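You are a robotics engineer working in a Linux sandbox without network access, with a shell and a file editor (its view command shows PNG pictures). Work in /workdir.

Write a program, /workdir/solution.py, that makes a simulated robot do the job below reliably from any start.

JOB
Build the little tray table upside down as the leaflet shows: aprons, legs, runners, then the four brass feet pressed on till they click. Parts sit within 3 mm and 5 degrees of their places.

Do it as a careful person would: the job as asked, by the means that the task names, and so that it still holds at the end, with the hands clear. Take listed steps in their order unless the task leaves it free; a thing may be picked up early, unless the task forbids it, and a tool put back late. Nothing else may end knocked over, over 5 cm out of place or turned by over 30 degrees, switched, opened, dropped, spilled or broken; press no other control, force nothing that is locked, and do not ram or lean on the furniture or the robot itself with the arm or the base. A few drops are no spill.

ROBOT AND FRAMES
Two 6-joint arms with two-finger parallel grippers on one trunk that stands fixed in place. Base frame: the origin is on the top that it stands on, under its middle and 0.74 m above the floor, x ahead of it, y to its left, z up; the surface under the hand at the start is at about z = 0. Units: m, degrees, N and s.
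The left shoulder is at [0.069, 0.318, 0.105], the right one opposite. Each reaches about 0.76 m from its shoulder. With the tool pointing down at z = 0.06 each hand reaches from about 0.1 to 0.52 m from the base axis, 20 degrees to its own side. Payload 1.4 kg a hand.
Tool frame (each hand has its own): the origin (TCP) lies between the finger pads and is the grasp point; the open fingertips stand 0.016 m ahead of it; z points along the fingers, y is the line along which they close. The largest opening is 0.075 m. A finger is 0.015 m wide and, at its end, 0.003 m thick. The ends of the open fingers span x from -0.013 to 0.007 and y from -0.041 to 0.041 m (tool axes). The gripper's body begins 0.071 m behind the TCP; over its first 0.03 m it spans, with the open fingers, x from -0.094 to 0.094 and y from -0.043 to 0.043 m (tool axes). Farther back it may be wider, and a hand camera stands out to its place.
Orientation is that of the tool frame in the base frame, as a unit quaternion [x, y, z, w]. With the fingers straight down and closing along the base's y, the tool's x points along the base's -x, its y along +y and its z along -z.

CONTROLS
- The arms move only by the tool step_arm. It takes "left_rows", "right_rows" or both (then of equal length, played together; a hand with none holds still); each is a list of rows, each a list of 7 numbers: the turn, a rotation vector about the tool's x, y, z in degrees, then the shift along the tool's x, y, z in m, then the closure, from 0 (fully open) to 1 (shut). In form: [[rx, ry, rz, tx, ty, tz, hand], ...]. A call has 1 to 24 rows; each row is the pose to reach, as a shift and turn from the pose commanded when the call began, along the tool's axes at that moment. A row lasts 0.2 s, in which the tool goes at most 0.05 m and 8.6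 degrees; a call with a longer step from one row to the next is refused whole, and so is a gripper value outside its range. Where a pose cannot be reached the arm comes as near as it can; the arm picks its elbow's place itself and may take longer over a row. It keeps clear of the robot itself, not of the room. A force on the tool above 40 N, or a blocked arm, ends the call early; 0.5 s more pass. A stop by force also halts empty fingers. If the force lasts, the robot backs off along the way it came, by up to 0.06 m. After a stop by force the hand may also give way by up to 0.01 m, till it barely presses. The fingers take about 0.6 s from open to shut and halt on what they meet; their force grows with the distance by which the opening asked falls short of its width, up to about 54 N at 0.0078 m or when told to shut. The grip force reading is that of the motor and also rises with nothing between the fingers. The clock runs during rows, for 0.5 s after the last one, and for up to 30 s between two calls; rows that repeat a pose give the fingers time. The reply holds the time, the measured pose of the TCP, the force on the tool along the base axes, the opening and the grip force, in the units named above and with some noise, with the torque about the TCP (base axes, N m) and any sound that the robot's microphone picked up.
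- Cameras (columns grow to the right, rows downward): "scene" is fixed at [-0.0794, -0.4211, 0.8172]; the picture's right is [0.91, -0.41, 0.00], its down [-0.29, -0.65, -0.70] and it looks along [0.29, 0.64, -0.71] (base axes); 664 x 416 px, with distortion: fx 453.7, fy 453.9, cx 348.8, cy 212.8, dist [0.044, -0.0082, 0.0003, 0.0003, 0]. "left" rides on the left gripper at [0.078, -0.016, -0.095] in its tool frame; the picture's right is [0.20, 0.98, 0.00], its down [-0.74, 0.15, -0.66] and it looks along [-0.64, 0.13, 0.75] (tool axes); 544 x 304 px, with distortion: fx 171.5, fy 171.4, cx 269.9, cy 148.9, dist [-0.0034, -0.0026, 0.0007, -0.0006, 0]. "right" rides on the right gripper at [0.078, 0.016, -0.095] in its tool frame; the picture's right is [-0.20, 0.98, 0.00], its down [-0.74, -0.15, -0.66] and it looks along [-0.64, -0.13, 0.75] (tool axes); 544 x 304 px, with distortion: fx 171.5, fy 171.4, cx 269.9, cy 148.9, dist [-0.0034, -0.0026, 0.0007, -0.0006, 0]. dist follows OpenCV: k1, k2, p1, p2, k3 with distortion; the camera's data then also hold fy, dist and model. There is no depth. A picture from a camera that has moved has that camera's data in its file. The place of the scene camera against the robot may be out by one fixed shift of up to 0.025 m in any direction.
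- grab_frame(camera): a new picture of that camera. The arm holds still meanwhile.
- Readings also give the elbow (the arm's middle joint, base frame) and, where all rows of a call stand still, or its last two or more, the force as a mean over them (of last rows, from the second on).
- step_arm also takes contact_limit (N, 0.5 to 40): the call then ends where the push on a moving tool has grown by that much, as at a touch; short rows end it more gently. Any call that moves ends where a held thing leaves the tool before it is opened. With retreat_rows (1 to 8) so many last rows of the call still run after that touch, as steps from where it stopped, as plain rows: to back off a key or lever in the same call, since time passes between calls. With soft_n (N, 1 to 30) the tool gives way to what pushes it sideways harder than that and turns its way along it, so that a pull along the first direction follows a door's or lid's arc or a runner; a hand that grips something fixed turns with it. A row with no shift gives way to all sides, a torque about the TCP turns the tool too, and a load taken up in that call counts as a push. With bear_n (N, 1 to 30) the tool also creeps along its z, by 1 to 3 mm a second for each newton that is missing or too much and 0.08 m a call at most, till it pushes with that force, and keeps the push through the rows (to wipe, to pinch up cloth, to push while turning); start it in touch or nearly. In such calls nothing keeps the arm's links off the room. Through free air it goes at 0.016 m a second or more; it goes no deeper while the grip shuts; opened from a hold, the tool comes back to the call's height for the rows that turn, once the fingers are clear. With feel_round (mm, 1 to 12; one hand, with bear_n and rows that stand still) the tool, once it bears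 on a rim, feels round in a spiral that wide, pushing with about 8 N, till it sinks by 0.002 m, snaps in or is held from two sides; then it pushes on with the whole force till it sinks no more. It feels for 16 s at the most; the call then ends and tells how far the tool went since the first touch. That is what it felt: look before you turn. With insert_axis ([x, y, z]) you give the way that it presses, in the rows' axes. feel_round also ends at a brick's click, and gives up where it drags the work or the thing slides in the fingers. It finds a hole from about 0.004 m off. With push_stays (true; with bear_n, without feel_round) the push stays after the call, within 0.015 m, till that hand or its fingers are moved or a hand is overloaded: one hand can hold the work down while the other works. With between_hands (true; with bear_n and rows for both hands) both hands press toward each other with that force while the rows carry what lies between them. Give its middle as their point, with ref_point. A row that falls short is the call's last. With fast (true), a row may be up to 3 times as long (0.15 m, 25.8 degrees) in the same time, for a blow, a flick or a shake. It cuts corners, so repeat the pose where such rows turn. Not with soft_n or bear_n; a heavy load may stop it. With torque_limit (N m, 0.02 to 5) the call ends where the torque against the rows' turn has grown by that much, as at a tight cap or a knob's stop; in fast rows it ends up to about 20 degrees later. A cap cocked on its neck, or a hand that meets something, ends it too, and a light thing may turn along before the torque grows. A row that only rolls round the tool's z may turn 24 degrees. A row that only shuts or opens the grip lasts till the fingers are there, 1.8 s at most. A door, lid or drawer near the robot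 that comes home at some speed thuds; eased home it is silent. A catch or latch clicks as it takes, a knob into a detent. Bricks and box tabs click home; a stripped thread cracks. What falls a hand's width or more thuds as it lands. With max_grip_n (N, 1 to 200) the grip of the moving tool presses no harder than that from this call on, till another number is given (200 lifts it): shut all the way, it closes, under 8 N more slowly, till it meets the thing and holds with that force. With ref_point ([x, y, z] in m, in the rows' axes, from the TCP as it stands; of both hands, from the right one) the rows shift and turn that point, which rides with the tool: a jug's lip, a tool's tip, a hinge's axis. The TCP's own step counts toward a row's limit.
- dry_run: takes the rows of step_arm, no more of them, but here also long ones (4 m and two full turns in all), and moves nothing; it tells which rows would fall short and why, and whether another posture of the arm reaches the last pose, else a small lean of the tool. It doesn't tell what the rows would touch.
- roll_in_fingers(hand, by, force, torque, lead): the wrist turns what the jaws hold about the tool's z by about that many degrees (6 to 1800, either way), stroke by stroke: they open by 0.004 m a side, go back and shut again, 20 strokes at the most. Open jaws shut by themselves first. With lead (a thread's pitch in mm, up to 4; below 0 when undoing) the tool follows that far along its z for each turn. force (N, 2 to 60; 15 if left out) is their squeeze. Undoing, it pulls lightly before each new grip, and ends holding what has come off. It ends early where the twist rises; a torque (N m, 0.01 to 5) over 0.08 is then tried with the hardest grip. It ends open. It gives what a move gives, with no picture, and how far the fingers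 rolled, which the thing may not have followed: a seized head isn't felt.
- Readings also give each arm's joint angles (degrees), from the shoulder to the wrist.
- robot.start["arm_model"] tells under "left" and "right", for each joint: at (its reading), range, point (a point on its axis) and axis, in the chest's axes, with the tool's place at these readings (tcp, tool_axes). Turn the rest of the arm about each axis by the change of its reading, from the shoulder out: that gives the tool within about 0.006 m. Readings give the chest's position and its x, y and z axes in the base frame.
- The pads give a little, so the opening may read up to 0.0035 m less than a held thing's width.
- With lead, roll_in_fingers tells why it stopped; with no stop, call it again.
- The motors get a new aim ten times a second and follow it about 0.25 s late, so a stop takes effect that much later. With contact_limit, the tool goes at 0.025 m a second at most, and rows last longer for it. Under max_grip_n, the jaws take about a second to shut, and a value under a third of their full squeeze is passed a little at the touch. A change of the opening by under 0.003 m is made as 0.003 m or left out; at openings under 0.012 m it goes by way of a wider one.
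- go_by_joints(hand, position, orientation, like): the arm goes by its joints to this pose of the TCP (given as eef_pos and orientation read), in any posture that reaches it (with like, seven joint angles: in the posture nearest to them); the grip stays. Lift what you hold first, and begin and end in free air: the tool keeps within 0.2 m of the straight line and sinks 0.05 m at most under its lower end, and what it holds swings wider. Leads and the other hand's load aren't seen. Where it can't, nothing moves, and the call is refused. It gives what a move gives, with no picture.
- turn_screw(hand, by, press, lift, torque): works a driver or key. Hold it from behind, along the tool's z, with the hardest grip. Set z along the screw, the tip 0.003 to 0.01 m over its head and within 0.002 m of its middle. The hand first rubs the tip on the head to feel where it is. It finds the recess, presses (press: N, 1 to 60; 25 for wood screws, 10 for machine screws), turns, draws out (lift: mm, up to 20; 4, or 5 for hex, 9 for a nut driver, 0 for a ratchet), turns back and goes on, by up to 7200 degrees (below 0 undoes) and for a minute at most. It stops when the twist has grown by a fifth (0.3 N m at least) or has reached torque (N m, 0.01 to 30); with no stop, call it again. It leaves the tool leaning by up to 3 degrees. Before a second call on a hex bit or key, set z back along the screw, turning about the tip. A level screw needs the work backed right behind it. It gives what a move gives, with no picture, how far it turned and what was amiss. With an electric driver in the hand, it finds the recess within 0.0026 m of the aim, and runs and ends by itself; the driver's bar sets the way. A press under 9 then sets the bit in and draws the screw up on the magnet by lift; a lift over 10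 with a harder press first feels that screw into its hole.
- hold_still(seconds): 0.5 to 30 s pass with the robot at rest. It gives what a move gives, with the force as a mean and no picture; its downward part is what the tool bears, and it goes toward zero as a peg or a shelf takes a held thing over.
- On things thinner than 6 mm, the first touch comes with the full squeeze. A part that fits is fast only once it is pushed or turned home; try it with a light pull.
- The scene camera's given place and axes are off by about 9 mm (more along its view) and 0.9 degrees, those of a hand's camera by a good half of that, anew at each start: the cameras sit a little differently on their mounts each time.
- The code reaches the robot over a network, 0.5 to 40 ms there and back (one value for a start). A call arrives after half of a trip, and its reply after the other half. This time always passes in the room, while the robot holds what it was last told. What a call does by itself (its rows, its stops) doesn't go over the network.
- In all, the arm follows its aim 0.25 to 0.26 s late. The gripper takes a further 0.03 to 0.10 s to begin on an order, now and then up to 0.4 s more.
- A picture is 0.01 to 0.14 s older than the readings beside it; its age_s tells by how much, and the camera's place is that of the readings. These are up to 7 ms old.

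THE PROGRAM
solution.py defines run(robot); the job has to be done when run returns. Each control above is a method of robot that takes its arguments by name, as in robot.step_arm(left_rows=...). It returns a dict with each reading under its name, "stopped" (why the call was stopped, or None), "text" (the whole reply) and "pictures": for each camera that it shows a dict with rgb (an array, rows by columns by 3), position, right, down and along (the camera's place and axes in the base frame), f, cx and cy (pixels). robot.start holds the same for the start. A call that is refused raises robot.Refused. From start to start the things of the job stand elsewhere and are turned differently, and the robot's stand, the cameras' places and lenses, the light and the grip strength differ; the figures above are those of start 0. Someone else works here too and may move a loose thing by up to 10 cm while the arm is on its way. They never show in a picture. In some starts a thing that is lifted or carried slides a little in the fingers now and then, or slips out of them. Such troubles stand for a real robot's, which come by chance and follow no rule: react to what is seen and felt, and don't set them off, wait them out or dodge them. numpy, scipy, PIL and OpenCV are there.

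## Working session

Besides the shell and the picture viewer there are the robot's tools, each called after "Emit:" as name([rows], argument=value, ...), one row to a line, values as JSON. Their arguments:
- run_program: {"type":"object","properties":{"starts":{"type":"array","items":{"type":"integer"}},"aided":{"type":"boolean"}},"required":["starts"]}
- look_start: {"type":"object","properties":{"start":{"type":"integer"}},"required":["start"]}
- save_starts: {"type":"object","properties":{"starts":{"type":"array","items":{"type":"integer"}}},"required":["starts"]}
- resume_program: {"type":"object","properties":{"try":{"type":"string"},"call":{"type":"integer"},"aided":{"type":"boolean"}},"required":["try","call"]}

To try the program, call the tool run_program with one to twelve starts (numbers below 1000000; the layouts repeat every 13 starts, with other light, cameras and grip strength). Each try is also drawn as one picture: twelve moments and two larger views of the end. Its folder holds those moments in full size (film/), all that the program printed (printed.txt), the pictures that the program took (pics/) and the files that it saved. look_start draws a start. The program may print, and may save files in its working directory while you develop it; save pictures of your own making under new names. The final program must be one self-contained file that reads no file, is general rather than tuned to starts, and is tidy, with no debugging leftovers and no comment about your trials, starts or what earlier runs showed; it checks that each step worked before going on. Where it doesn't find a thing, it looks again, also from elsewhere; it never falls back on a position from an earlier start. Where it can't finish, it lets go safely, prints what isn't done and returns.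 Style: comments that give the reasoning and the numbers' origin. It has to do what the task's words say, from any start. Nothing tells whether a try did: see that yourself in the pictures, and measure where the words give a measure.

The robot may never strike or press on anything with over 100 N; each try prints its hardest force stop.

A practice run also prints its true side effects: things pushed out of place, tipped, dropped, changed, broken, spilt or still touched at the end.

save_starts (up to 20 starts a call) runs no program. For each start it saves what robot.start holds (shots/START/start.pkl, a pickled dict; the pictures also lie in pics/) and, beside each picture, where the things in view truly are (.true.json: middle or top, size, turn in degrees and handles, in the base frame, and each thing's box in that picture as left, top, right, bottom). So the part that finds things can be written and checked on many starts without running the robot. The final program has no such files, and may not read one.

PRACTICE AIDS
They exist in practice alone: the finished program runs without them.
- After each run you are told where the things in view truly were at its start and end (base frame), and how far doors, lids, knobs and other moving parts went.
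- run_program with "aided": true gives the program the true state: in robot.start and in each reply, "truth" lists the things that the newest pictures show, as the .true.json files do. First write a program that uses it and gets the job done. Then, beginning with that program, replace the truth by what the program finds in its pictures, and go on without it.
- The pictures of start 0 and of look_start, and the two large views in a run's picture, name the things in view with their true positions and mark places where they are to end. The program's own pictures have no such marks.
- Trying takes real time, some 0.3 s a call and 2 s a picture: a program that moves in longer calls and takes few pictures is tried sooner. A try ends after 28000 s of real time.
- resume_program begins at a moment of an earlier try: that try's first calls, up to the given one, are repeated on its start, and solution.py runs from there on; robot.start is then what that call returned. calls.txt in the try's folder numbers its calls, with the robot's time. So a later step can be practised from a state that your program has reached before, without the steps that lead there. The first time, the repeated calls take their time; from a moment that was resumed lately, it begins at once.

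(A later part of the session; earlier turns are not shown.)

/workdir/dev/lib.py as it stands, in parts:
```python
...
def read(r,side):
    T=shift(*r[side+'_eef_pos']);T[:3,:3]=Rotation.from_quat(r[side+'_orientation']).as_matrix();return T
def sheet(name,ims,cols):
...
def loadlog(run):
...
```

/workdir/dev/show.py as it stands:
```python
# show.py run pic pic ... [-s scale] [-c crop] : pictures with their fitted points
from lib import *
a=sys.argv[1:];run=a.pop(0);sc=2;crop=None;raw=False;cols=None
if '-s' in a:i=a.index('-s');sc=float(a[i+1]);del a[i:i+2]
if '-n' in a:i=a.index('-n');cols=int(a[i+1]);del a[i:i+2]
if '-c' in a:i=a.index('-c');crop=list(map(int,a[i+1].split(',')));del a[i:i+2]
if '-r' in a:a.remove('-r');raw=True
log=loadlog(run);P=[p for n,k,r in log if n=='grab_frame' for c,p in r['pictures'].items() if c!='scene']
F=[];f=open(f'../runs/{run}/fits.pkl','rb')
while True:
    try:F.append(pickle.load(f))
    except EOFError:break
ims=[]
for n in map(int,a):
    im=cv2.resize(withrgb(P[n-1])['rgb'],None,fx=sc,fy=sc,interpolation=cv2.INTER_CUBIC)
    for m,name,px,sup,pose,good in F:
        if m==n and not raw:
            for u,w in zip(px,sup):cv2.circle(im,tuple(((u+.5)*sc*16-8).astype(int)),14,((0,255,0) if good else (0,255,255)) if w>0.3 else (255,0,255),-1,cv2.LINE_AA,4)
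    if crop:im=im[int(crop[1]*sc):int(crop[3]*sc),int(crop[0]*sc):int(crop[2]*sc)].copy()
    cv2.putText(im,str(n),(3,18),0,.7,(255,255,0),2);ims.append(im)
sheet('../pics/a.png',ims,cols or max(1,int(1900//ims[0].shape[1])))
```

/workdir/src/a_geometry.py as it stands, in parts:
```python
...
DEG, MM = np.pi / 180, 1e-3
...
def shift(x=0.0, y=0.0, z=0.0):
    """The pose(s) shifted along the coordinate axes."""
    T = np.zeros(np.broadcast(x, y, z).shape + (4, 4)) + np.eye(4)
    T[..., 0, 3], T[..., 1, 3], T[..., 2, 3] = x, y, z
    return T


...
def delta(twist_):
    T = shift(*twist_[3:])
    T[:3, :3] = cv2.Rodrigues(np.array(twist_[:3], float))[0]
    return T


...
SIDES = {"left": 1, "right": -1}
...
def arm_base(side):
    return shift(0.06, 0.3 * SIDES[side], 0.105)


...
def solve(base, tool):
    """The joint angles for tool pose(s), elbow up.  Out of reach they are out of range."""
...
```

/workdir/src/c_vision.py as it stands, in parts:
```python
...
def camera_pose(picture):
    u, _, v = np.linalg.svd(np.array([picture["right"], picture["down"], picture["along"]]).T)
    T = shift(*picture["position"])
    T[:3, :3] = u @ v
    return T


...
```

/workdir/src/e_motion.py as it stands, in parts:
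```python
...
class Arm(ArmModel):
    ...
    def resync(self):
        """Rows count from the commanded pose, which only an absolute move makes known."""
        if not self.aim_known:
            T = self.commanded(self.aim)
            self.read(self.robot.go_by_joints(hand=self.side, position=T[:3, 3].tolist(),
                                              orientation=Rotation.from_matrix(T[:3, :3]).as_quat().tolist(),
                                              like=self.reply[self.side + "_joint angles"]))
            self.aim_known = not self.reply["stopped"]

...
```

Emit:
run_program(starts=[13,14,15,22,18,19], aided=true)

```text
start 13: the program ran to its end; ended at 77 s after 53 calls; force stops 0; side effects: none; picture: runs/011_start13/film.png
truly, at the start (base frame, m): tray table top middle [0.295, 0.228, 0.009], turned -95.0 degrees; long apron middle [0.36, -0.065, 0.021], turned -90.0 degrees; short apron middle [0.458, -0.07, 0.016], turned 81.0 degrees; foot runner middle [0.208, 0.591, 0.019], turned 93.0 degrees; long apron middle [0.405, -0.065, 0.021], turned -90.0 degrees; short apron middle [0.315, -0.065, 0.021], turned -90.0 degrees; foot runner middle [0.214, -0.099, 0.019], turned 106.0 degrees; forked leg middle [0.375, 0.65, 0.064], turned -90.0 degrees; forked leg middle [0.375, 0.58, 0.064], turned -90.0 degrees; forked leg middle [0.375, 0.51, 0.064], turned -90.0 degrees; forked leg middle [0.375, 0.44, 0.064], turned -90.0 degrees; brass foot middle [0.258, 0.63, 0.012], turned -22.0 degrees; brass foot middle [0.325, 0.559, 0.012], turned 100.0 degrees; brass foot middle [0.202, 0.42, 0.012], turned 34.0 degrees; brass foot middle [0.32, 0.44, 0.012], turned -120.0 degrees; patchwork cloth middle [0.329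, -0.333, 0.024], its own corners [[0.332, -0.345, 0.006], [0.3, -0.449, 0.006], [0.359, -0.296, 0.031], [0.298, -0.28, 0.014]], 15% lying open
truly, at the end (base frame, m): tray table top middle [0.295, 0.228, 0.009], turned -95.0 degrees; long apron middle [0.36, -0.065, 0.021], turned -90.0 degrees; short apron middle [0.458, -0.07, 0.016], turned 81.0 degrees; foot runner middle [0.208, 0.591, 0.019], turned 93.0 degrees; long apron middle [0.405, -0.065, 0.021], turned -90.0 degrees; short apron middle [0.315, -0.065, 0.021], turned -90.0 degrees; foot runner middle [0.214, -0.099, 0.019], turned 106.0 degrees; forked leg middle [0.375, 0.65, 0.064], turned -90.0 degrees; forked leg middle [0.375, 0.58, 0.064], turned -90.0 degrees; forked leg middle [0.375, 0.51, 0.064], turned -90.0 degrees; forked leg middle [0.375, 0.44, 0.064], turned -90.0 degrees; brass foot middle [0.258, 0.63, 0.012], turned -22.0 degrees; brass foot middle [0.325, 0.559, 0.012], turned 100.0 degrees; apron tray middle [0.31, -0.065, 0.008], turned -90.0 degrees; flat bamboo basket middle [0.305, -0.345, 0.018], turned -90.0 degrees; patchwork cloth middle [0.329, -0.333, 0.024], its own corners [[0.332, -0.345, 0.006], [0.3, -0.449, 0.006], [0.359, -0.296, 0.031], [0.298, -0.28, 0.014]], 15% lying open
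TROUBLE a long apron isn't where it was

start 14: the program ran to its end; ended at 77 s after 53 calls; force stops 0; side effects: none; picture: runs/011_start14/film.png
truly, at the start (base frame, m): tray table top middle [0.297, 0.127, 0.009], turned -95.0 degrees; long apron middle [0.367, -0.171, 0.021], turned -93.0 degrees; short apron middle [0.277, -0.166, 0.021], turned -93.0 degrees; foot runner middle [0.268, 0.491, 0.011], turned -89.0 degrees; long apron middle [0.412, -0.174, 0.021], turned -93.0 degrees; short apron middle [0.322, -0.168, 0.021], turned -93.0 degrees; foot runner middle [0.196, -0.12, 0.019], turned 81.0 degrees; forked leg middle [0.375, 0.55, 0.064], turned -90.0 degrees; forked leg middle [0.375, 0.48, 0.064], turned -90.0 degrees; forked leg middle [0.375, 0.41, 0.064], turned -90.0 degrees; forked leg middle [0.375, 0.34, 0.064], turned -90.0 degrees; brass foot middle [0.301, 0.608, 0.007], turned 86.0 degrees; brass foot middle [0.165, 0.39, 0.007], turned -131.0 degrees; brass foot middle [0.34, 0.448, 0.012], turned -93.0 degrees; patchwork cloth middle [0.329, -0.433, 0.024], its own corners [[0.332, -0.445, 0.006], [0.3, -0.549, 0.006], [0.359, -0.396, 0.031], [0.298, -0.38, 0.014]], 15% lying open; apron tray middle [0.317, -0.168, 0.008], turned -93.0 degrees
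truly, at the end (base frame, m): tray table top middle [0.297, 0.127, 0.009], turned -95.0 degrees; long apron middle [0.367, -0.171, 0.021], turned -93.0 degrees; short apron middle [0.277, -0.166, 0.021], turned -93.0 degrees; foot runner middle [0.268, 0.491, 0.011], turned -89.0 degrees; long apron middle [0.412, -0.174, 0.021], turned -93.0 degrees; short apron middle [0.322, -0.168, 0.021], turned -93.0 degrees; foot runner middle [0.196, -0.12, 0.019], turned 81.0 degrees; forked leg middle [0.375, 0.55, 0.064], turned -90.0 degrees; forked leg middle [0.375, 0.48, 0.064], turned -90.0 degrees; forked leg middle [0.375, 0.41, 0.064], turned -90.0 degrees; forked leg middle [0.375, 0.34, 0.064], turned -90.0 degrees; brass foot middle [0.301, 0.608, 0.007], turned 86.0 degrees; brass foot middle [0.165, 0.39, 0.007], turned -131.0 degrees; brass foot middle [0.34, 0.448, 0.012], turned -93.0 degrees; apron tray middle [0.317, -0.168, 0.008], turned -93.0 degrees; patchwork cloth middle [0.329, -0.433, 0.024], its own corners [[0.332, -0.445, 0.006], [0.3, -0.549, 0.006], [0.359, -0.396, 0.031], [0.298, -0.38, 0.014]], 15% lying open
TROUBLE a long apron isn't where it was

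start 15: the program ran to its end; ended at 464 s after 268 calls; force stops 0; side effects: none; picture: runs/011_start15/film.png
truly, at the start (base frame, m): tray table top middle [0.315, -0.204, 0.009], turned -12.0 degrees; long apron middle [0.36, -0.465, 0.021], turned -90.0 degrees; short apron middle [0.27, -0.465, 0.021], turned -90.0 degrees; foot runner middle [0.163, 0.016, 0.017], turned 54.0 degrees; long apron middle [0.405, -0.465, 0.021], turned -90.0 degrees; short apron middle [0.475, -0.461, 0.016], turned -89.0 degrees; foot runner middle [0.163, -0.474, 0.017], turned 157.0 degrees; forked leg middle [0.367, 0.251, 0.064], turned -90.0 degrees; forked leg middle [0.367, 0.181, 0.064], turned -90.0 degrees; forked leg middle [0.368, 0.111, 0.064], turned -90.0 degrees; forked leg middle [0.368, 0.041, 0.064], turned -90.0 degrees; brass foot middle [0.404, 0.245, 0.012], turned 163.0 degrees; brass foot middle [0.328, 0.093, 0.012], turned -5.0 degrees; brass foot middle [0.313, 0.19, 0.012], turned -62.0 degrees; brass foot middle [0.464, 0.066, 0.007], turned 39.0 degrees; apron tray middle [0.31, -0.465, 0.008], turned -90.0 degrees
truly, at the end (base frame, m): tray table top middle [0.315, -0.204, 0.009], turned -12.0 degrees; long apron middle [0.301, -0.268, 0.027], turned -12.0 degrees; foot runner middle [0.162, 0.016, 0.017], turned 54.0 degrees; long apron middle [0.328, -0.139, 0.027], turned -11.0 degrees; short apron middle [0.421, -0.226, 0.027], turned 78.0 degrees; foot runner middle [0.163, -0.474, 0.017], turned 157.0 degrees; forked leg middle [0.248, -0.123, 0.07], turned -12.0 degrees; forked leg middle [0.101, 0.047, 0.059], turned 88.0 degrees; forked leg middle [0.408, -0.155, 0.07], turned 169.0 degrees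; forked leg middle [0.382, -0.285, 0.07], turned 169.0 degrees; brass foot middle [0.403, 0.245, 0.012], turned 163.0 degrees; brass foot middle [0.328, 0.093, 0.012], turned -5.0 degrees; brass foot middle [0.313, 0.19, 0.012], turned -62.0 degrees; brass foot middle [0.464, 0.066, 0.007], turned 39.0 degrees; leg tray middle [0.302, 0.145, 0.012], turned -89.0 degrees
TROUBLE the fingers missed a leg

start 22: the program ran to its end; ended at 167 s after 108 calls; force stops 0; side effects: none; picture: runs/011_start22/film.png
truly, at the start (base frame, m): tray table top middle [0.245, 0.28, 0.009], turned -90.0 degrees; long apron middle [0.317, -0.025, 0.021], turned -92.0 degrees; short apron middle [0.227, -0.022, 0.021], turned -92.0 degrees; foot runner middle [0.121, 0.607, 0.019], turned 166.0 degrees; long apron middle [0.362, -0.027, 0.021], turned -92.0 degrees; short apron middle [0.272, -0.023, 0.021], turned -92.0 degrees; foot runner middle [0.143, -0.07, 0.019], turned 92.0 degrees; forked leg middle [0.31, 0.687, 0.064], turned -88.0 degrees; forked leg middle [0.313, 0.617, 0.064], turned -88.0 degrees; forked leg middle [0.316, 0.547, 0.064], turned -88.0 degrees; forked leg middle [0.319, 0.477, 0.064], turned -88.0 degrees; brass foot middle [0.194, 0.683, 0.012], turned 127.0 degrees; brass foot middle [0.272, 0.561, 0.012], turned 155.0 degrees; brass foot middle [0.276, 0.596, 0.012], turned 174.0 degrees; brass foot middle [0.426, 0.534, 0.007], turned 7.0 degrees; tray table leaflet middle [0.533, 0.223, 0.133], turned -92.0 degrees
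truly, at the end (base frame, m): tray table top middle [0.245, 0.28, 0.009], turned -90.0 degrees; long apron middle [0.311, 0.28, 0.027], turned -90.0 degrees; short apron middle [0.227, -0.022, 0.021], turned -92.0 degrees; foot runner middle [0.121, 0.607, 0.019], turned 166.0 degrees; long apron middle [0.179, 0.28, 0.027], turned -90.0 degrees; short apron middle [0.272, -0.023, 0.021], turned -92.0 degrees; foot runner middle [0.143, -0.07, 0.019], turned 92.0 degrees; forked leg middle [0.31, 0.687, 0.064], turned -88.0 degrees; forked leg middle [0.313, 0.617, 0.064], turned -88.0 degrees; forked leg middle [0.316, 0.547, 0.064], turned -88.0 degrees; forked leg middle [0.319, 0.477, 0.064], turned -88.0 degrees; brass foot middle [0.194, 0.683, 0.012], turned 127.0 degrees; brass foot middle [0.272, 0.561, 0.012], turned 155.0 degrees; brass foot middle [0.276, 0.596, 0.012], turned 174.0 degrees; brass foot middle [0.426, 0.534, 0.007], turned 7.0 degrees; apron tray middle [0.267, -0.023, 0.008], turned -92.0 degrees
TROUBLE the fingers missed a short apron

start 18: the program ran to its end; ended at 302 s after 189 calls; force stops 0; side effects: none; picture: runs/011_start18/film.png
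truly, at the start (base frame, m): tray table top middle [0.295, 0.13, 0.009], turned -90.0 degrees; long apron middle [0.36, -0.165, 0.021], turned -90.0 degrees; short apron middle [0.27, -0.165, 0.021], turned -90.0 degrees; foot runner middle [0.222, 0.423, 0.017], turned 3.0 degrees; long apron middle [0.405, -0.165, 0.021], turned -90.0 degrees; short apron middle [0.315, -0.165, 0.021], turned -90.0 degrees; foot runner middle [0.171, -0.036, 0.018], turned 170.0 degrees; forked leg middle [0.375, 0.55, 0.064], turned -90.0 degrees; forked leg middle [0.375, 0.48, 0.064], turned -90.0 degrees; forked leg middle [0.375, 0.41, 0.064], turned -90.0 degrees; forked leg middle [0.375, 0.34, 0.064], turned -90.0 degrees; brass foot middle [0.474, 0.447, 0.007], turned 92.0 degrees; brass foot middle [0.28, 0.363, 0.012], turned 137.0 degrees; brass foot middle [0.469, 0.374, 0.007], turned -176.0 degrees; patchwork cloth middle [0.329, -0.433, 0.024], its own corners [[0.332, -0.445, 0.006], [0.3, -0.549, 0.006], [0.359, -0.396, 0.031], [0.298, -0.38, 0.014]], 15% lying open; apron tray middle [0.31, -0.165, 0.008], turned -90.0 degrees
truly, at the end (base frame, m): tray table top middle [0.295, 0.13, 0.009], turned -90.0 degrees; long apron middle [0.229, 0.13, 0.027], turned -90.0 degrees; short apron middle [0.295, 0.022, 0.027], turned 180.0 degrees; foot runner middle [0.222, 0.423, 0.017], turned 3.0 degrees; long apron middle [0.361, 0.13, 0.027], turned -90.0 degrees; short apron middle [0.294, 0.238, 0.027], turned 0.0 degrees; foot runner middle [0.173, -0.028, 0.014], turned 176.0 degrees; forked leg middle [0.375, 0.55, 0.064], turned -90.0 degrees; forked leg middle [0.375, 0.48, 0.064], turned -90.0 degrees; forked leg middle [0.375, 0.41, 0.064], turned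 -90.0 degrees; forked leg middle [0.361, 0.212, 0.07], turned 87.0 degrees; brass foot middle [0.45, 0.531, 0.007], turned -78.0 degrees; brass foot middle [0.474, 0.447, 0.007], turned 92.0 degrees; brass foot middle [0.28, 0.363, 0.012], turned 137.0 degrees; brass foot middle [0.469, 0.374, 0.007], turned -176.0 degrees; flat bamboo basket middle [0.305, -0.445, 0.018], turned -90.0 degrees
TROUBLE the fingers missed a leg

start 19: the program ran to its end; ended at 496 s after 296 calls; force stops 0; side effects: soban leg0 is still touched; picture: runs/011_start19/film.png
truly, at the start (base frame, m): tray table top middle [0.26, -0.239, 0.009], turned -179.0 degrees; long apron middle [0.313, -0.526, 0.021], turned -88.0 degrees; foot runner middle [0.212, 0.095, 0.016], turned 64.0 degrees; long apron middle [0.358, -0.524, 0.021], turned -88.0 degrees; short apron middle [0.268, -0.528, 0.021], turned -88.0 degrees; foot runner middle [0.143, -0.517, 0.019], turned -68.0 degrees; forked leg middle [0.325, 0.2, 0.064], turned -90.0 degrees; forked leg middle [0.325, 0.13, 0.064], turned -90.0 degrees; forked leg middle [0.325, 0.06, 0.064], turned -90.0 degrees; forked leg middle [0.325, -0.01, 0.064], turned -90.0 degrees; brass foot middle [0.277, 0.215, 0.012], turned -69.0 degrees; brass foot middle [0.119, 0.126, 0.007], turned 20.0 degrees; brass foot middle [0.376, -0.017, 0.012], turned 50.0 degrees; brass foot middle [0.384, -0.098, 0.007], turned -165.0 degrees; tray table leaflet middle [0.554, -0.196, 0.133], turned -91.0 degrees; leg tray middle [0.26, 0.095, 0.012], turned -90.0 degrees
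truly, at the end (base frame, m): tray table top middle [0.26, -0.239, 0.009], turned -179.0 degrees; long apron middle [0.26, -0.173, 0.027], turned 1.0 degrees; short apron middle [0.368, -0.238, 0.027], turned -90.0 degrees; foot runner middle [0.212, 0.095, 0.016], turned 64.0 degrees; long apron middle [0.258, -0.305, 0.031], turned 0.0 degrees; short apron middle [0.151, -0.239, 0.027], turned 90.0 degrees; foot runner middle [0.143, -0.517, 0.019], turned -68.0 degrees; forked leg middle [0.177, -0.308, 0.115], turned 4.0 degrees; forked leg middle [0.177, -0.174, 0.07], turned -178.0 degrees; forked leg middle [0.341, -0.172, 0.07], turned -179.0 degrees; forked leg middle [0.343, -0.304, 0.07], turned -180.0 degrees; brass foot middle [0.277, 0.215, 0.012], turned -69.0 degrees; brass foot middle [0.119, 0.126, 0.007], turned 20.0 degrees; brass foot middle [0.376, -0.017, 0.012], turned 50.0 degrees; brass foot middle [0.384, -0.098, 0.007], turned -165.0 degrees; apron tray middle [0.263, -0.528, 0.008], turned -88.0 degrees
TROUBLE a leg won't go in
```

```bash
cd /workdir; for s in 13 14 15 22 18; do echo == $s; grep -v "^  File\|^    [a-z(~^]\|Traceback" runs/011_start$s/log.txt | tail -13 | cut -c1-140; done; echo; grep "MOVE \|lowered\|down\|released" runs/011_start19/log.txt | cut -c1-130
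```

```text
== 13
  48   64.8 surveyed ['patchwork cloth', 'leg tray', 'flat bamboo basket', 'apron tray', 'tray table leaflet'] 15
  48   64.8 MOVE long apron left [ 0.36   -0.0651  0.005 ] [0.    0.066 0.011] True 0.92 [  0.    -5.     0.    43.39   0.   -27.96]
      pic 21 left w15.9
        fit long apron  130 q0.29 s1.8  BAD [ 0.  -0.  -0.3  0.  -0.  -0. ]
        ~~~~~~~^^
<run_path>.Lost: a long apron isn't where it was
== 14
  48   65.8 surveyed ['patchwork cloth', 'apron tray', 'flat bamboo basket', 'leg tray', 'tray table leaflet'] 15
  48   65.8 MOVE long apron right [ 0.3671 -0.1717  0.005 ] [ 0.    -0.066  0.011] True 0.89 [  0.    0.  180.  -42.   -0.  -27.5]
      pic 21 right w15.6
        fit top  128 q0.82 s2.7   [-0.2 -0.1  0.3  0.3 -3.2 -0.2]
        fit long apron  106 q0.28 s1.2  BAD [ 0.  -0.   0.  -0.2 -0.6  0. ]
        ~~~~~~~^^
<run_path>.Lost: a long apron isn't where it was
== 15
      pic 85 left w29.5
        fit top  82 q0.77 s2.1   [ 0.1  0.   0.2  1.2  1.7 -0.6]
        fit leg  168 q0.53 s1.7   [-0.  -0.5 -0.1  0.3 -1.2  0.3]
 254  433.3 released [ -0.11  -0.4   89.66 102.65  49.27   0.36]
 254  433.3 MOVE leg right [0.1026 0.0493 0.0004] [-0.082 -0.066  0.011] True 0.32320578453019366 [  0.   -5.    0.   -0.    0.  -73.5]
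      pic 86 right w30.2
        fit leg  135 q0.71 s0.8   [ 0.1 -0.1 -0.2  0.2  0.5 -0. ]
      pic 87 right w30.2
        fit leg  120 q0.75 s1.1   [ 0.1 -0.  -0.3 -0.1 -0.3 -0.2]
      pic 88 right w30.2
        fit leg  130 q0.52 s0.8 MOVED  [-0.  -0.   0.9 -0.9  2.  -0.1]
        ~~~~~~~^^
<run_path>.Lost: the fingers missed a leg
== 22
      pic 36 left w16.2
        fit top  281 q0.84 s1.4   [-0.1  0.   0.  -0.3 -0.4 -0.2]
        fit long apron  104 q0.58 s0.8   [ 0.  -0.2 -0.  -0.3  0.2  0.4]
  97  148.4 released [ -0.04  -0.11  -0.04  -0.33 -65.78  10.26]
  97  148.4 MOVE short apron left [ 0.2266 -0.0222  0.005 ] [0.108 0.    0.011] True 0.75 [  0.     5.     0.    -1.39   0.   -27.96]
      pic 37 left w16.2
        fit short apron  149 q0.56 s0.6   [ 0.   0.  -0.  -0.  -0.3 -0.1]
      pic 38 left w16.2
        fit short apron  134 q0.39 s0.9   [ 0.   0.   0.1 -0.4  0.5 -0. ]
      pic 39 left w16.2
        fit short apron  127 q0.40 s0.7   [ 0.  -0.   0.1 -0.2  0.4  0. ]
        ~~~~~~~^^
<run_path>.Lost: the fingers missed a short apron
== 18
      pic 63 left w29.6
        fit top  140 q0.80 s2.3   [-0.1  0.  -0.2  0.  -1.1 -0.1]
        fit leg  113 q0.25 s1.4  BAD [ 0.5 -0.6  0.1 -0.6 -0.3  0.1]
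 177  282.8 released [  -0.04    0.35 -179.69  -83.71   65.03   10.52]
 177  282.8 MOVE leg left [0.3749 0.4103 0.005 ] [ 0.082 -0.066  0.011] True 0.23226010503599076 [  0.    0.    0.   -0.    0.  -73.5]
      pic 64 left w29.6
        fit leg  180 q0.71 s2.5 MOVED  [-0.2  0.1  0.3  1.9 -7.2 -1.2]
      pic 65 left w29.6
        fit leg  182 q0.71 s1.4   [-0.  -0.  -0.5  1.   0.8 -0.3]
      pic 66 left w29.6
        fit leg  179 q0.71 s1.6   [-0.   0.  -0.4  0.1  1.1 -0.1]
        ~~~~~~~^^
<run_path>.Lost: the fingers missed a leg

  48   64.9 MOVE long apron right [ 0.3133 -0.5265  0.0049] [ 0.    -0.066  0.011] True 0.6930995684895825 [  0.     5.     0.    
  65   99.0 lowered 0 [ 0.02 -0.33  0.08 -0.04  0.18  3.77]
  66  101.3 down [ 0.1273 -0.5529  0.0762  0.5427  0.0667 -0.3737]
  72  106.7 released [  0.56  -0.15 179.61  -0.33 -66.2   10.33]
  72  106.7 MOVE long apron right [ 0.3578 -0.5251  0.005 ] [0.    0.066 0.011] True 0.6977849060085769 [  0.     5.     0.    40.
  90  138.7 lowered 0 [-0.07 -0.01 -0.06 -0.16 -0.5   4.66]
  91  141.0 down [ 0.06 -0.12  0.16  0.58 -0.18 -1.05]
  97  146.4 released [  -0.29   -0.4  -179.76   -0.     65.88   10.21]
  97  146.4 MOVE short apron right [ 0.2232 -0.5303  0.005 ] [-0.108  0.     0.011] True 0.6927143796988245 [  0.     5.     0.   
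 113  173.3 lowered 0 [-0.28 -0.06  0.03 -0.37 -1.03  0.75]
 114  175.6 down [ 0.36  0.1   0.16 -0.38 -0.37 -0.83]
 120  181.1 released [   0.52   -0.45   89.65 -108.49    0.08    9.5 ]
 120  181.1 MOVE short apron right [ 0.268  -0.5285  0.005 ] [0.108 0.    0.011] True 1.76 [  0.    20.     0.    -5.47   0.   -28
 137  210.7 lowered 0 [-0.15 -0.12  0.11  0.89 -0.82  2.46]
 138  213.0 down [ 0.15  0.2  -0.04  1.3  -0.64 -0.86]
 144  218.8 released [  0.36  -0.01 -90.12 108.3   -0.29  10.29]
 144  218.8 MOVE leg right [ 0.3249 -0.0102  0.005 ] [-0.082  0.066  0.011] True 0.3156168211909397 [  7.85   0.   179.83  -0.    
 162  253.2 lowered 0 [-0.14 -0.21 -0.1   0.14 -0.7  26.58]
 163  257.1 down [ 0.0747  0.1287 -0.2197 -0.5257  0.5689 -0.6318]
 170  268.8 released [  0.41   0.12  -0.14 -82.48  66.19  10.82]
 170  268.8 MOVE leg right [0.3251 0.0593 0.005 ] [-0.082 -0.066  0.011] True 0.6809111051549424 [ 15.69   0.   179.32  -0.     0.
 188  302.7 lowered 0 [-0.08 -0.49 -0.08  1.42 -0.6  25.26]
 189  306.7 down [-0.0727  0.3094 -0.072   0.2059 -0.4921 -0.3307]
 195  312.1 released [  0.01   0.27  -0.14 -82.3  -66.72  10.87]
 195  312.1 MOVE leg right [0.3251 0.1299 0.005 ] [ 0.082 -0.066  0.011] True 1.51 [ 31.26   0.   177.27  -0.     0.   -73.5 ]
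 211  338.2 lowered 0 [ 0.27 -0.33  0.05  0.3  -0.65 27.07]
 212  342.1 down [ 0.162   0.128   0.0783 -0.3247  0.5451 -0.4117]
 219  352.7 released [  0.1   -0.16   0.44  81.58 -66.3   10.9 ]
 219  352.7 MOVE leg left [0.3251 0.2008 0.005 ] [0.1  0.05 0.  ] False 2.64 [   7.85    0.   -179.83   -0.      0.    -73.5 ]
 243  400.2 released [ -0.1   -0.25  89.93 100.03  50.77  -0.32]
 243  400.2 MOVE leg right [ 0.1     0.0508 -0.0003] [0.082 0.066 0.011] True 0.5480586848577813 [  0.   -5.    0.   -0.    0.  -7
 265  445.3 lowered 0 [ 0.21  0.26 -0.88 -1.57 -0.78 26.48]
 266  447.4 down [ 0.2   0.48 -0.88 -1.69 -0.47 16.7 ]
 272  457.8 lowered 1 [ 0.09  0.37 -1.19 -2.02 -0.16 24.12]
 276  465.3 lowered 2 [-0.04  0.39 -0.92 -1.58 -0.98 45.96]
 282  475.7 lowered 3 [ 0.07  0.41 -0.87 -1.51 -1.21 45.78]
 288  485.8 lowered 4 [ 0.01  0.49 -0.85 -1.84 -1.75 46.34]
 294  495.9 lowered 5 [ 0.03  0.48 -0.98 -1.82 -1.97 45.96]
    (self.insert if move.final else self.put_down)(kind, move)
```

```bash
cd /workdir && grep "pic" runs/011_start*/log.txt | grep -v "w16\|w15\|w29\|w30" | awk '{print $1,$4,$5}' | sort | uniq -c | awk '{printf "%s %s %s; ",substr($2,14,3),$3,$4}'; echo; cd dev; python3 - <<'E'
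from lib import *
for s in (15,22,18):
    log=loadlog(f'011_start{s}')
    for n,k,r in log[-4:-1]:
        if n=='step_arm':print(s,[ (h,r[h+'_width'],r[h+'_finger_force']) for h in SIDES if h+'_rows' in k],r['stopped'])
E
grep -B2 -A50 "400.2 MOVE" ../runs/011_start19/log.txt | cut -c1-120; tail -5 ../runs/011_start18/calls.txt | cut -c1-200
```

```text
t13  ; t13 line 1155,; t14  ; t14 line 1155,; t15  ; t15 left w17.3; t15 left w17.5; t15 line 1161,; t15 right w17.3; t15 right w17.5; t15 right w7.2; t15 right w7.4; t18  ; t18 left w17.6; t18 left w7.3; t18 line 1161,; t18 right w7.1; t19 left w17.6; t19 right w17.4; t19 right w17.6; t19 right w7.3; t22  ; t22 left w7.3; t22 line 1161,; 
15 [('right', 0.0302, 0.2)] None
15 [('right', 0.0086, 52.7)] None
15 [('right', 0.0295, 0.0)] None
22 [('left', 0.0162, 0.0)] None
22 [('left', 0.0, 44.4)] None
22 [('left', 0.0158, 0.1)] None
18 [('left', 0.0296, 0.0)] None
18 [('left', 0.0, 42.6)] None
18 [('left', 0.03, 0.1)] None
        fit leg  172 q0.49 s1.7   [-0.4 -0.1 -0.   1.  -0.8  0. ]
 243  400.2 released [ -0.1   -0.25  89.93 100.03  50.77  -0.32]
 243  400.2 MOVE leg right [ 0.1     0.0508 -0.0003] [0.082 0.066 0.011] True 0.5480586848577813 [  0.   -5.    0.   -0.
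      pic 84 right w29.7
        fit leg  135 q0.63 s1.0   [-0.1  0.1 -0.7  0.1 -0.1  0.2]
      pic 85 right w29.7
        fit leg  137 q0.65 s0.9   [ 0.  -0.  -0.3  0.2 -0.2  0. ]
      pic 86 right w29.7
        fit leg  142 q0.65 s1.5   [ 0.  -0.  -0.4  0.1 -0.7  0.3]
      pic 87 right w17.6
        fit leg held 99 q0.70 s1.8   [-0.2 -0.1 -0.9  0.5 -0.3  0.3]
      pic 88 right w17.6
        fit top  140 q0.90 s1.3   [-0.   0.  -0.1 -0.4  0.3  0.1]
        fit leg held 101 q0.46 s1.3 MOVED  [-0.1  1.9  3.3 -1.9 -0.1  0.4]
 261  438.6 read [ 0.19  0.26 -0.72 -1.33 -0.5  34.15] [-0.6705  0.0203  0.2015  0.0492  0.1426 -0.0684]
      pic 89 right w17.6
        fit top  115 q0.86 s0.4   [-0.   0.   0.  -0.  -0.1  0. ]
        fit leg held 100 q0.51 s0.7   [ 0.  -0.2  0.8  0.2  0.1  0. ]
 262  438.6 seen [ 0.23  0.23 -0.79 -1.27 -0.54 34.29] 1.58
 263  442.1 read [ 0.18  0.36 -0.8  -1.6  -0.67 34.11] [-0.74  0.08  0.19  0.1   0.13 -0.08]
      pic 90 right w17.6
        fit top  115 q0.86 s0.8   [ 0.   0.  -0.  -0.1  0.2  0. ]
        fit leg held 100 q0.50 s0.7   [ 0.  -0.2  0.8  0.2  0.1  0.1]
 264  442.1 seen [ 0.36  0.33 -0.76 -1.63 -0.27 34.22] 1.83
 265  445.3 lowered 0 [ 0.21  0.26 -0.88 -1.57 -0.78 26.48]
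 266  447.4 down [ 0.2   0.48 -0.88 -1.69 -0.47 16.7 ]
      pic 91 right w17.6
        fit top  112 q0.84 s1.1   [ 0.  -0.  -0.   0.1  0.1 -0.2]
        fit leg held 81 q0.58 s0.7   [ 0.  -0.2  0.7  0.2  0.1 -0. ]
 267  447.4 seen [ 0.21  0.36 -0.86 -1.52 -0.42 16.38]
 268  451.1 read [-0.11  0.56 -1.13 -1.71 -1.24 29.58] [-0.47  0.81 -4.77  4.51 -0.25 -0.65]
      pic 92 right w17.4
        fit top  113 q0.86 s0.5   [-0.   0.  -0.  -0.1  0.   0. ]
        fit leg held 96 q0.55 s1.0   [ 0.  -0.3  1.1  0.3  0.1 -0. ]
 269  451.1 seen [-0.12  0.57 -1.15 -1.79 -1.17 29.3 ] 2.45
 270  454.6 read [-0.25  0.47 -1.02 -1.98 -1.49 29.63] [-0.32  0.63 -4.71  4.53 -0.38 -0.67]
      pic 93 right w17.4
        fit top  114 q0.86 s1.1   [-0.   0.  -0.1 -0.2  0.2  0.1]
        fit leg held 96 q0.53 s1.0   [ 0.  -0.2  1.1  0.3  0.1 -0. ]
 271  454.6 seen [-0.16  0.45 -1.02 -1.89 -1.2  29.65] 2.52
 272  457.8 lowered 1 [ 0.09  0.37 -1.19 -2.02 -0.16 24.12]
      pic 94 right w17.4
        fit top  110 q0.85 s0.8   [-0.   0.   0.1  0.  -0.2 -0. ]
        fit leg held 90 q0.47 s0.7   [ 0.  -0.2  0.8  0.3  0.1 -0.1]
 273  457.8 seen [ 0.05  0.23 -1.33 -1.74 -0.37 23.98]
 274  462.1 read [-0.16  0.49 -0.95 -0.98 -1.29 54.45] [-0.35  1.25 -4.99  4.22 -0.28 -0.57]
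      pic 95 right w17.4
        fit top  114 q0.90 s0.8   [ 0.   0.  -0.  -0.3  0.1  0.1]
        fit leg held 100 q0.52 s1.1   [ 0.  -0.3  1.1  0.2  0.1  0.1]
 275  462.1 seen [-0.12  0.42 -0.93 -0.79 -0.94 54.45] 1.48
 276  465.3 lowered 2 [-0.04  0.39 -0.92 -1.58 -0.98 45.96]
      pic 96 right w17.4
        fit top  121 q0.89 s1.2   [ 0.   0.  -0.1 -0.2  0.4  0.1]
185 296.4 s grab_frame
186 299.8 s step_arm
187 300.7 s step_arm
188 301.6 s step_arm
189 301.6 s grab_frame
```

```bash
cd /workdir/dev && python3 show.py 011_start13 21 -s 3 -c 190,0,350,250; cp ../pics/a.png ../pics/b1.png;python3 show.py 011_start14 21 -s 3 -c 190,0,350,250; cp ../pics/a.png ../pics/b2.png; python3 show.py 011_start18 64 66 -s 3 -c 190,0,350,250 -n 2; python3 -c "
import cv2,numpy as np
cv2.imwrite('../pics/a.png',np.hstack([cv2.imread('../pics/b1.png')[:,:480],cv2.imread('../pics/b2.png')[:,:480],cv2.imread('../pics/a.png')]))"
```

```text
(no output)
```

View /workdir/pics/a.png

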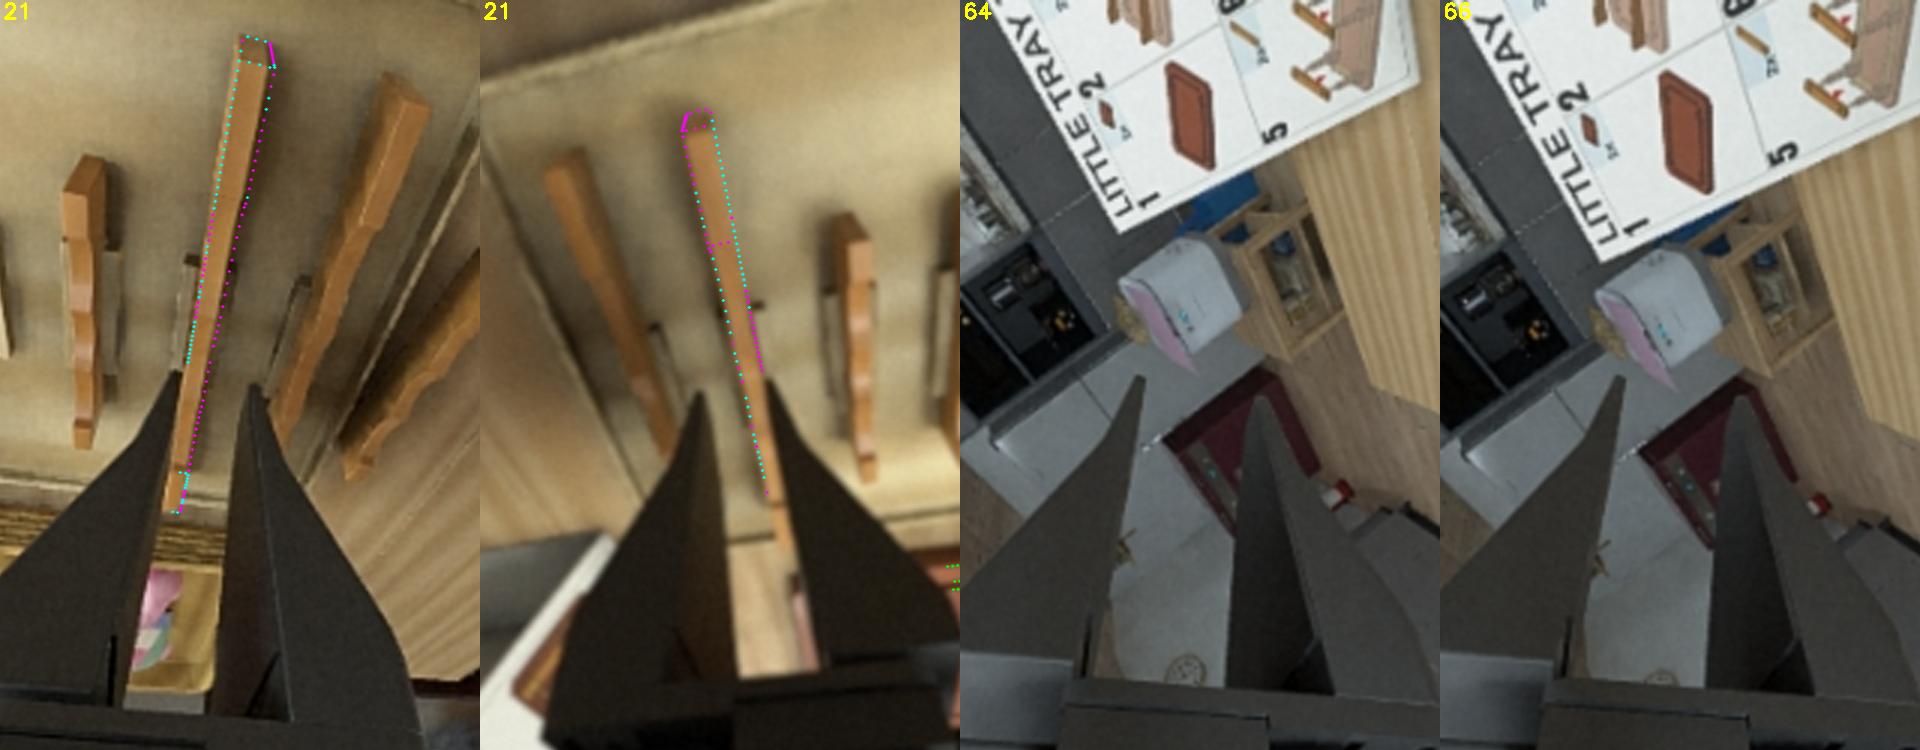

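```bash
cd /workdir/dev; cat > div.py <<'E'
from lib import *
for run in sys.argv[1:]:
    log=loadlog(run);C={};print(run);cnt=0
    for i,(n,k,r) in enumerate(log):
        if n=='go_by_joints':
            T=shift(*k['position']);T[:3,:3]=Rotation.from_quat(k['orientation']).as_matrix();C[k['hand']]=T
        if n=='step_arm':
            for s in C:
                if s+'_rows' in k:
                    P=C[s];C[s]=C[s]@delta(np.array(k[s+'_rows'][-1][:6])*np.repeat([DEG,1],3));qa=solve(arm_base(s),C[s]);d=(solve(arm_base(s),read(r,s))-qa)/DEG
                    odd=[t for t in r['text'].split('\n') if not t.startswith(('clock','left_','right_','chest','left joints','right joints','truth'))]
                    if (odd or np.abs(d).max()>2) and cnt<9:cnt+=1;print(i,s,len(k[s+'_rows']),(solve(arm_base(s),P)/DEG).round(),(qa/DEG).round(),d.round(1),odd,round(r['clock']-lastc,1))
        lastc=r.get('clock',0) or lastc if i else 0
E
python3 div.py 011_start18 011_start22 011_start15 011_start19 009_start13 | cut -c1-420
```

```text
011_start18
88 right 17 [17. 18. 95. 63. 10. 71.] [53. 56. 32. 81.  7. 34.] [-0.1 -1.7  3.2 -1.8 -0.  -0.2] [] 4.1
138 left 3 [-61.  53.  41.  63. -10. -24.] [-61.  55.  33.  69. -10. -24.] [ 0.  -1.3  2.4 -1.4 -0.  -0.1] [] 1.1
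179 left 20 [-8. 14. 87. 79. -4. 49.] [ -3. -25.  83.  81.   7.   0.] [-18.  -18.4  -2.7   0.6  10.5  66.7] ['left hand out of reach, approached as far as the arm can: row 11 (row 11: joint 4 at its end (1 is at the shoulder); short by 0.013 m and 3.0 degrees)'] 2.8
180 left 14 [ -3. -25.  83.  81.   7.   0.] [  13.    9.   87.   81.    0. -100.] [-33.9 -51.7  -7.1   0.2  16.7 166.7] ["left hand out of reach, approached as far as the arm can: row 1 (row 1: the arm can't take that pose from this posture; short by 0.013 m and 7.0 degrees)"] 0.9
182 left 19 [  13.    9.   87.   81.    0. -100.] [  13.    7.  100.   70.    0. -100.] [-18.2 -48.1 -11.9  -0.1   2.8 159.2] [] 4.4
184 left 18 [  13.    7.  100.   70.    0. -100.] [  12.    8.  106.   63.    0. -100.] [-16.3 -47.5 -12.8   0.4   1.2 158.1] [] 4.2
186 left 14 [  12.    8.  106.   63.    0. -100.] [  12.    8.  106.   63.    0. -100.] [-15.7 -47.8 -12.4   0.1   0.6 158.1] [] 3.4
187 left 1 [  12.    8.  106.   63.    0. -100.] [  12.    8.  106.   63.    0. -100.] [-15.9 -47.6 -12.6   0.2   0.8 158.2] [] 0.9
188 left 1 [  12.    8.  106.   63.    0. -100.] [  12.    8.  106.   63.    0. -100.] [-15.4 -47.6 -12.5   0.1   0.3 158.1] [] 0.9
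011_start22
96 left 8 [ -8. -33. 141.  74.  -2. -78.] [ -7. -33. 137.  78.  -2. -28.] [-0.2  0.2  0.9 -1.1  0.1 -7.2] ["left hand out of reach, approached as far as the arm can: row 7 (row 7: the arm would meet the robot's body; short by 0.003 m and 4.0 degrees)"] 2.0
98 left 1 [ -7. -33. 137.  78.  -2. -28.] [ -7. -33. 137.  78.  -2. -28.] [ 0.1  0.2  0.9 -1.   0.  -7.3] [] 1.0
99 left 13 [ -7. -33. 137.  78.  -2. -28.] [-65.  33.  66.  86.  -0. -23.] [-6.  -3.6  5.7 -2.6 -0.  -1.3] [] 3.2
101 left 20 [-65.  33.  66.  86.  -0. -23.] [-65.  34.  76.  76.  -0. -22.] [-6.1 -3.3  5.3 -2.2  0.2 -0.9] [] 4.6
103 left 17 [-65.  34.  76.  76.  -0. -22.] [-65.  35.  81.  70.  -0. -22.] [-6.1 -3.   4.9 -2.2  0.2 -0.9] [] 4.1
105 left 14 [-65.  35.  81.  70.  -0. -22.] [-65.  35.  81.  70.  -0. -22.] [-6.1 -2.9  5.1 -2.4  0.3 -1. ] [] 3.4
106 left 1 [-65.  35.  81.  70.  -0. -22.] [-65.  35.  81.  70.  -0. -22.] [-6.1 -2.9  4.9 -2.3  0.2 -1.1] [] 1.0
107 left 1 [-65.  35.  81.  70.  -0. -22.] [-65.  35.  81.  70.  -0. -22.] [-6.1 -2.9  5.  -2.4  0.3 -1.1] [] 0.9
011_start15
259 right 19 [-28. -21.  95.  71.   2. -25.] [85. 23. 67. 79.  2.  5.] [-2.1 -1.3  1.2 -0.5  0.2 -0.7] ['right hand out of reach, approached as far as the arm can: row 19 (row 19: the arm would meet the other arm; short by 0.012 m and 2.0 degrees)'] 4.3
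263 right 18 [86. 22. 80. 68.  2.  5.] [86. 22. 87. 61.  2.  5.] [-2.  -4.5 -2.2  3.   1.5 -0.7] [] 4.2
265 right 14 [86. 22. 87. 61.  2.  5.] [86. 22. 88. 60.  2.  5.] [-1.9 -4.5 -2.3  2.9  1.3 -0.8] [] 3.5
266 right 1 [86. 22. 88. 60.  2.  5.] [86. 22. 88. 60.  2.  5.] [-1.9 -4.5 -2.6  3.1  1.7 -0.9] [] 0.9
267 right 1 [86. 22. 88. 60.  2.  5.] [86. 22. 88. 60.  2.  5.] [-2.  -4.7 -2.7  3.4  1.9 -0.8] ["right hand out of reach, approached as far as the arm can: row 1 (row 1: the arm can't take that pose from this posture; short by 0.0 m and 4.0 degrees)"] 1.4
011_start19
233 left 20 [-10.  -3. 110.  70.  -5.  97.] [-26. -47.  91.  71. -14.  -6.] [-2.1 -0.2  0.2 -0.2  2.9  0.9] [] 4.7
248 right 12 [ 15.  -3.  78.  76.   6. -14.] [84. 23. 68. 81.  2.  5.] [-0.7 -0.2  0.1 -0.3  0.2 -0.4] ['right hand out of reach, approached as far as the arm can: row 12 (row 12: the arm would meet the other arm; short by 0.003 m and 1.0 degrees)'] 3.0
266 right 17 [ -4. -33. 130.  75.   1.   1.] [ -4. -34. 137.  68.   1.   1.] [-0.7  0.5 -4.9  4.9  0.1 -0.2] ["right hand out of reach, approached as far as the arm can: row 8 (row 8: the arm would meet the robot's body; short by 0.006 m and 1.0 degrees)"] 2.1
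268 right 15 [ -4. -34. 137.  68.   1.   1.] [ -4. -34. 134.  71.   1.   1.] [-0.5  0.8 -4.8  4.5 -0.2 -0.6] [] 3.7
270 right 14 [ -4. -34. 134.  71.   1.   1.] [ -4. -34. 134.  71.   1.   1.] [-0.3  0.6 -4.7  4.5 -0.4 -0.7] [] 3.5
272 right 13 [ -4. -34. 134.  71.   1.   1.] [ -4. -34. 136.  69.   1.   1.] [-0.4  0.4 -5.2  5.1 -0.  -0.8] [] 3.2
274 right 18 [ -4. -34. 136.  69.   1.   1.] [ -4. -33. 128.  76.   1.   1.] [-0.4  1.2 -5.   4.2 -0.3 -0.6] [] 4.3
276 right 13 [ -4. -33. 128.  76.   1.   1.] [ -4. -33. 130.  75.   1.   1.] [-0.5  0.9 -4.7  4.2 -0.1 -0.4] [] 3.2
278 right 15 [ -4. -33. 130.  75.   1.   1.] [ -4. -33. 128.  76.   1.   1.] [-0.5  1.  -4.9  4.3 -0.1 -0.4] [] 3.7
009_start13
```

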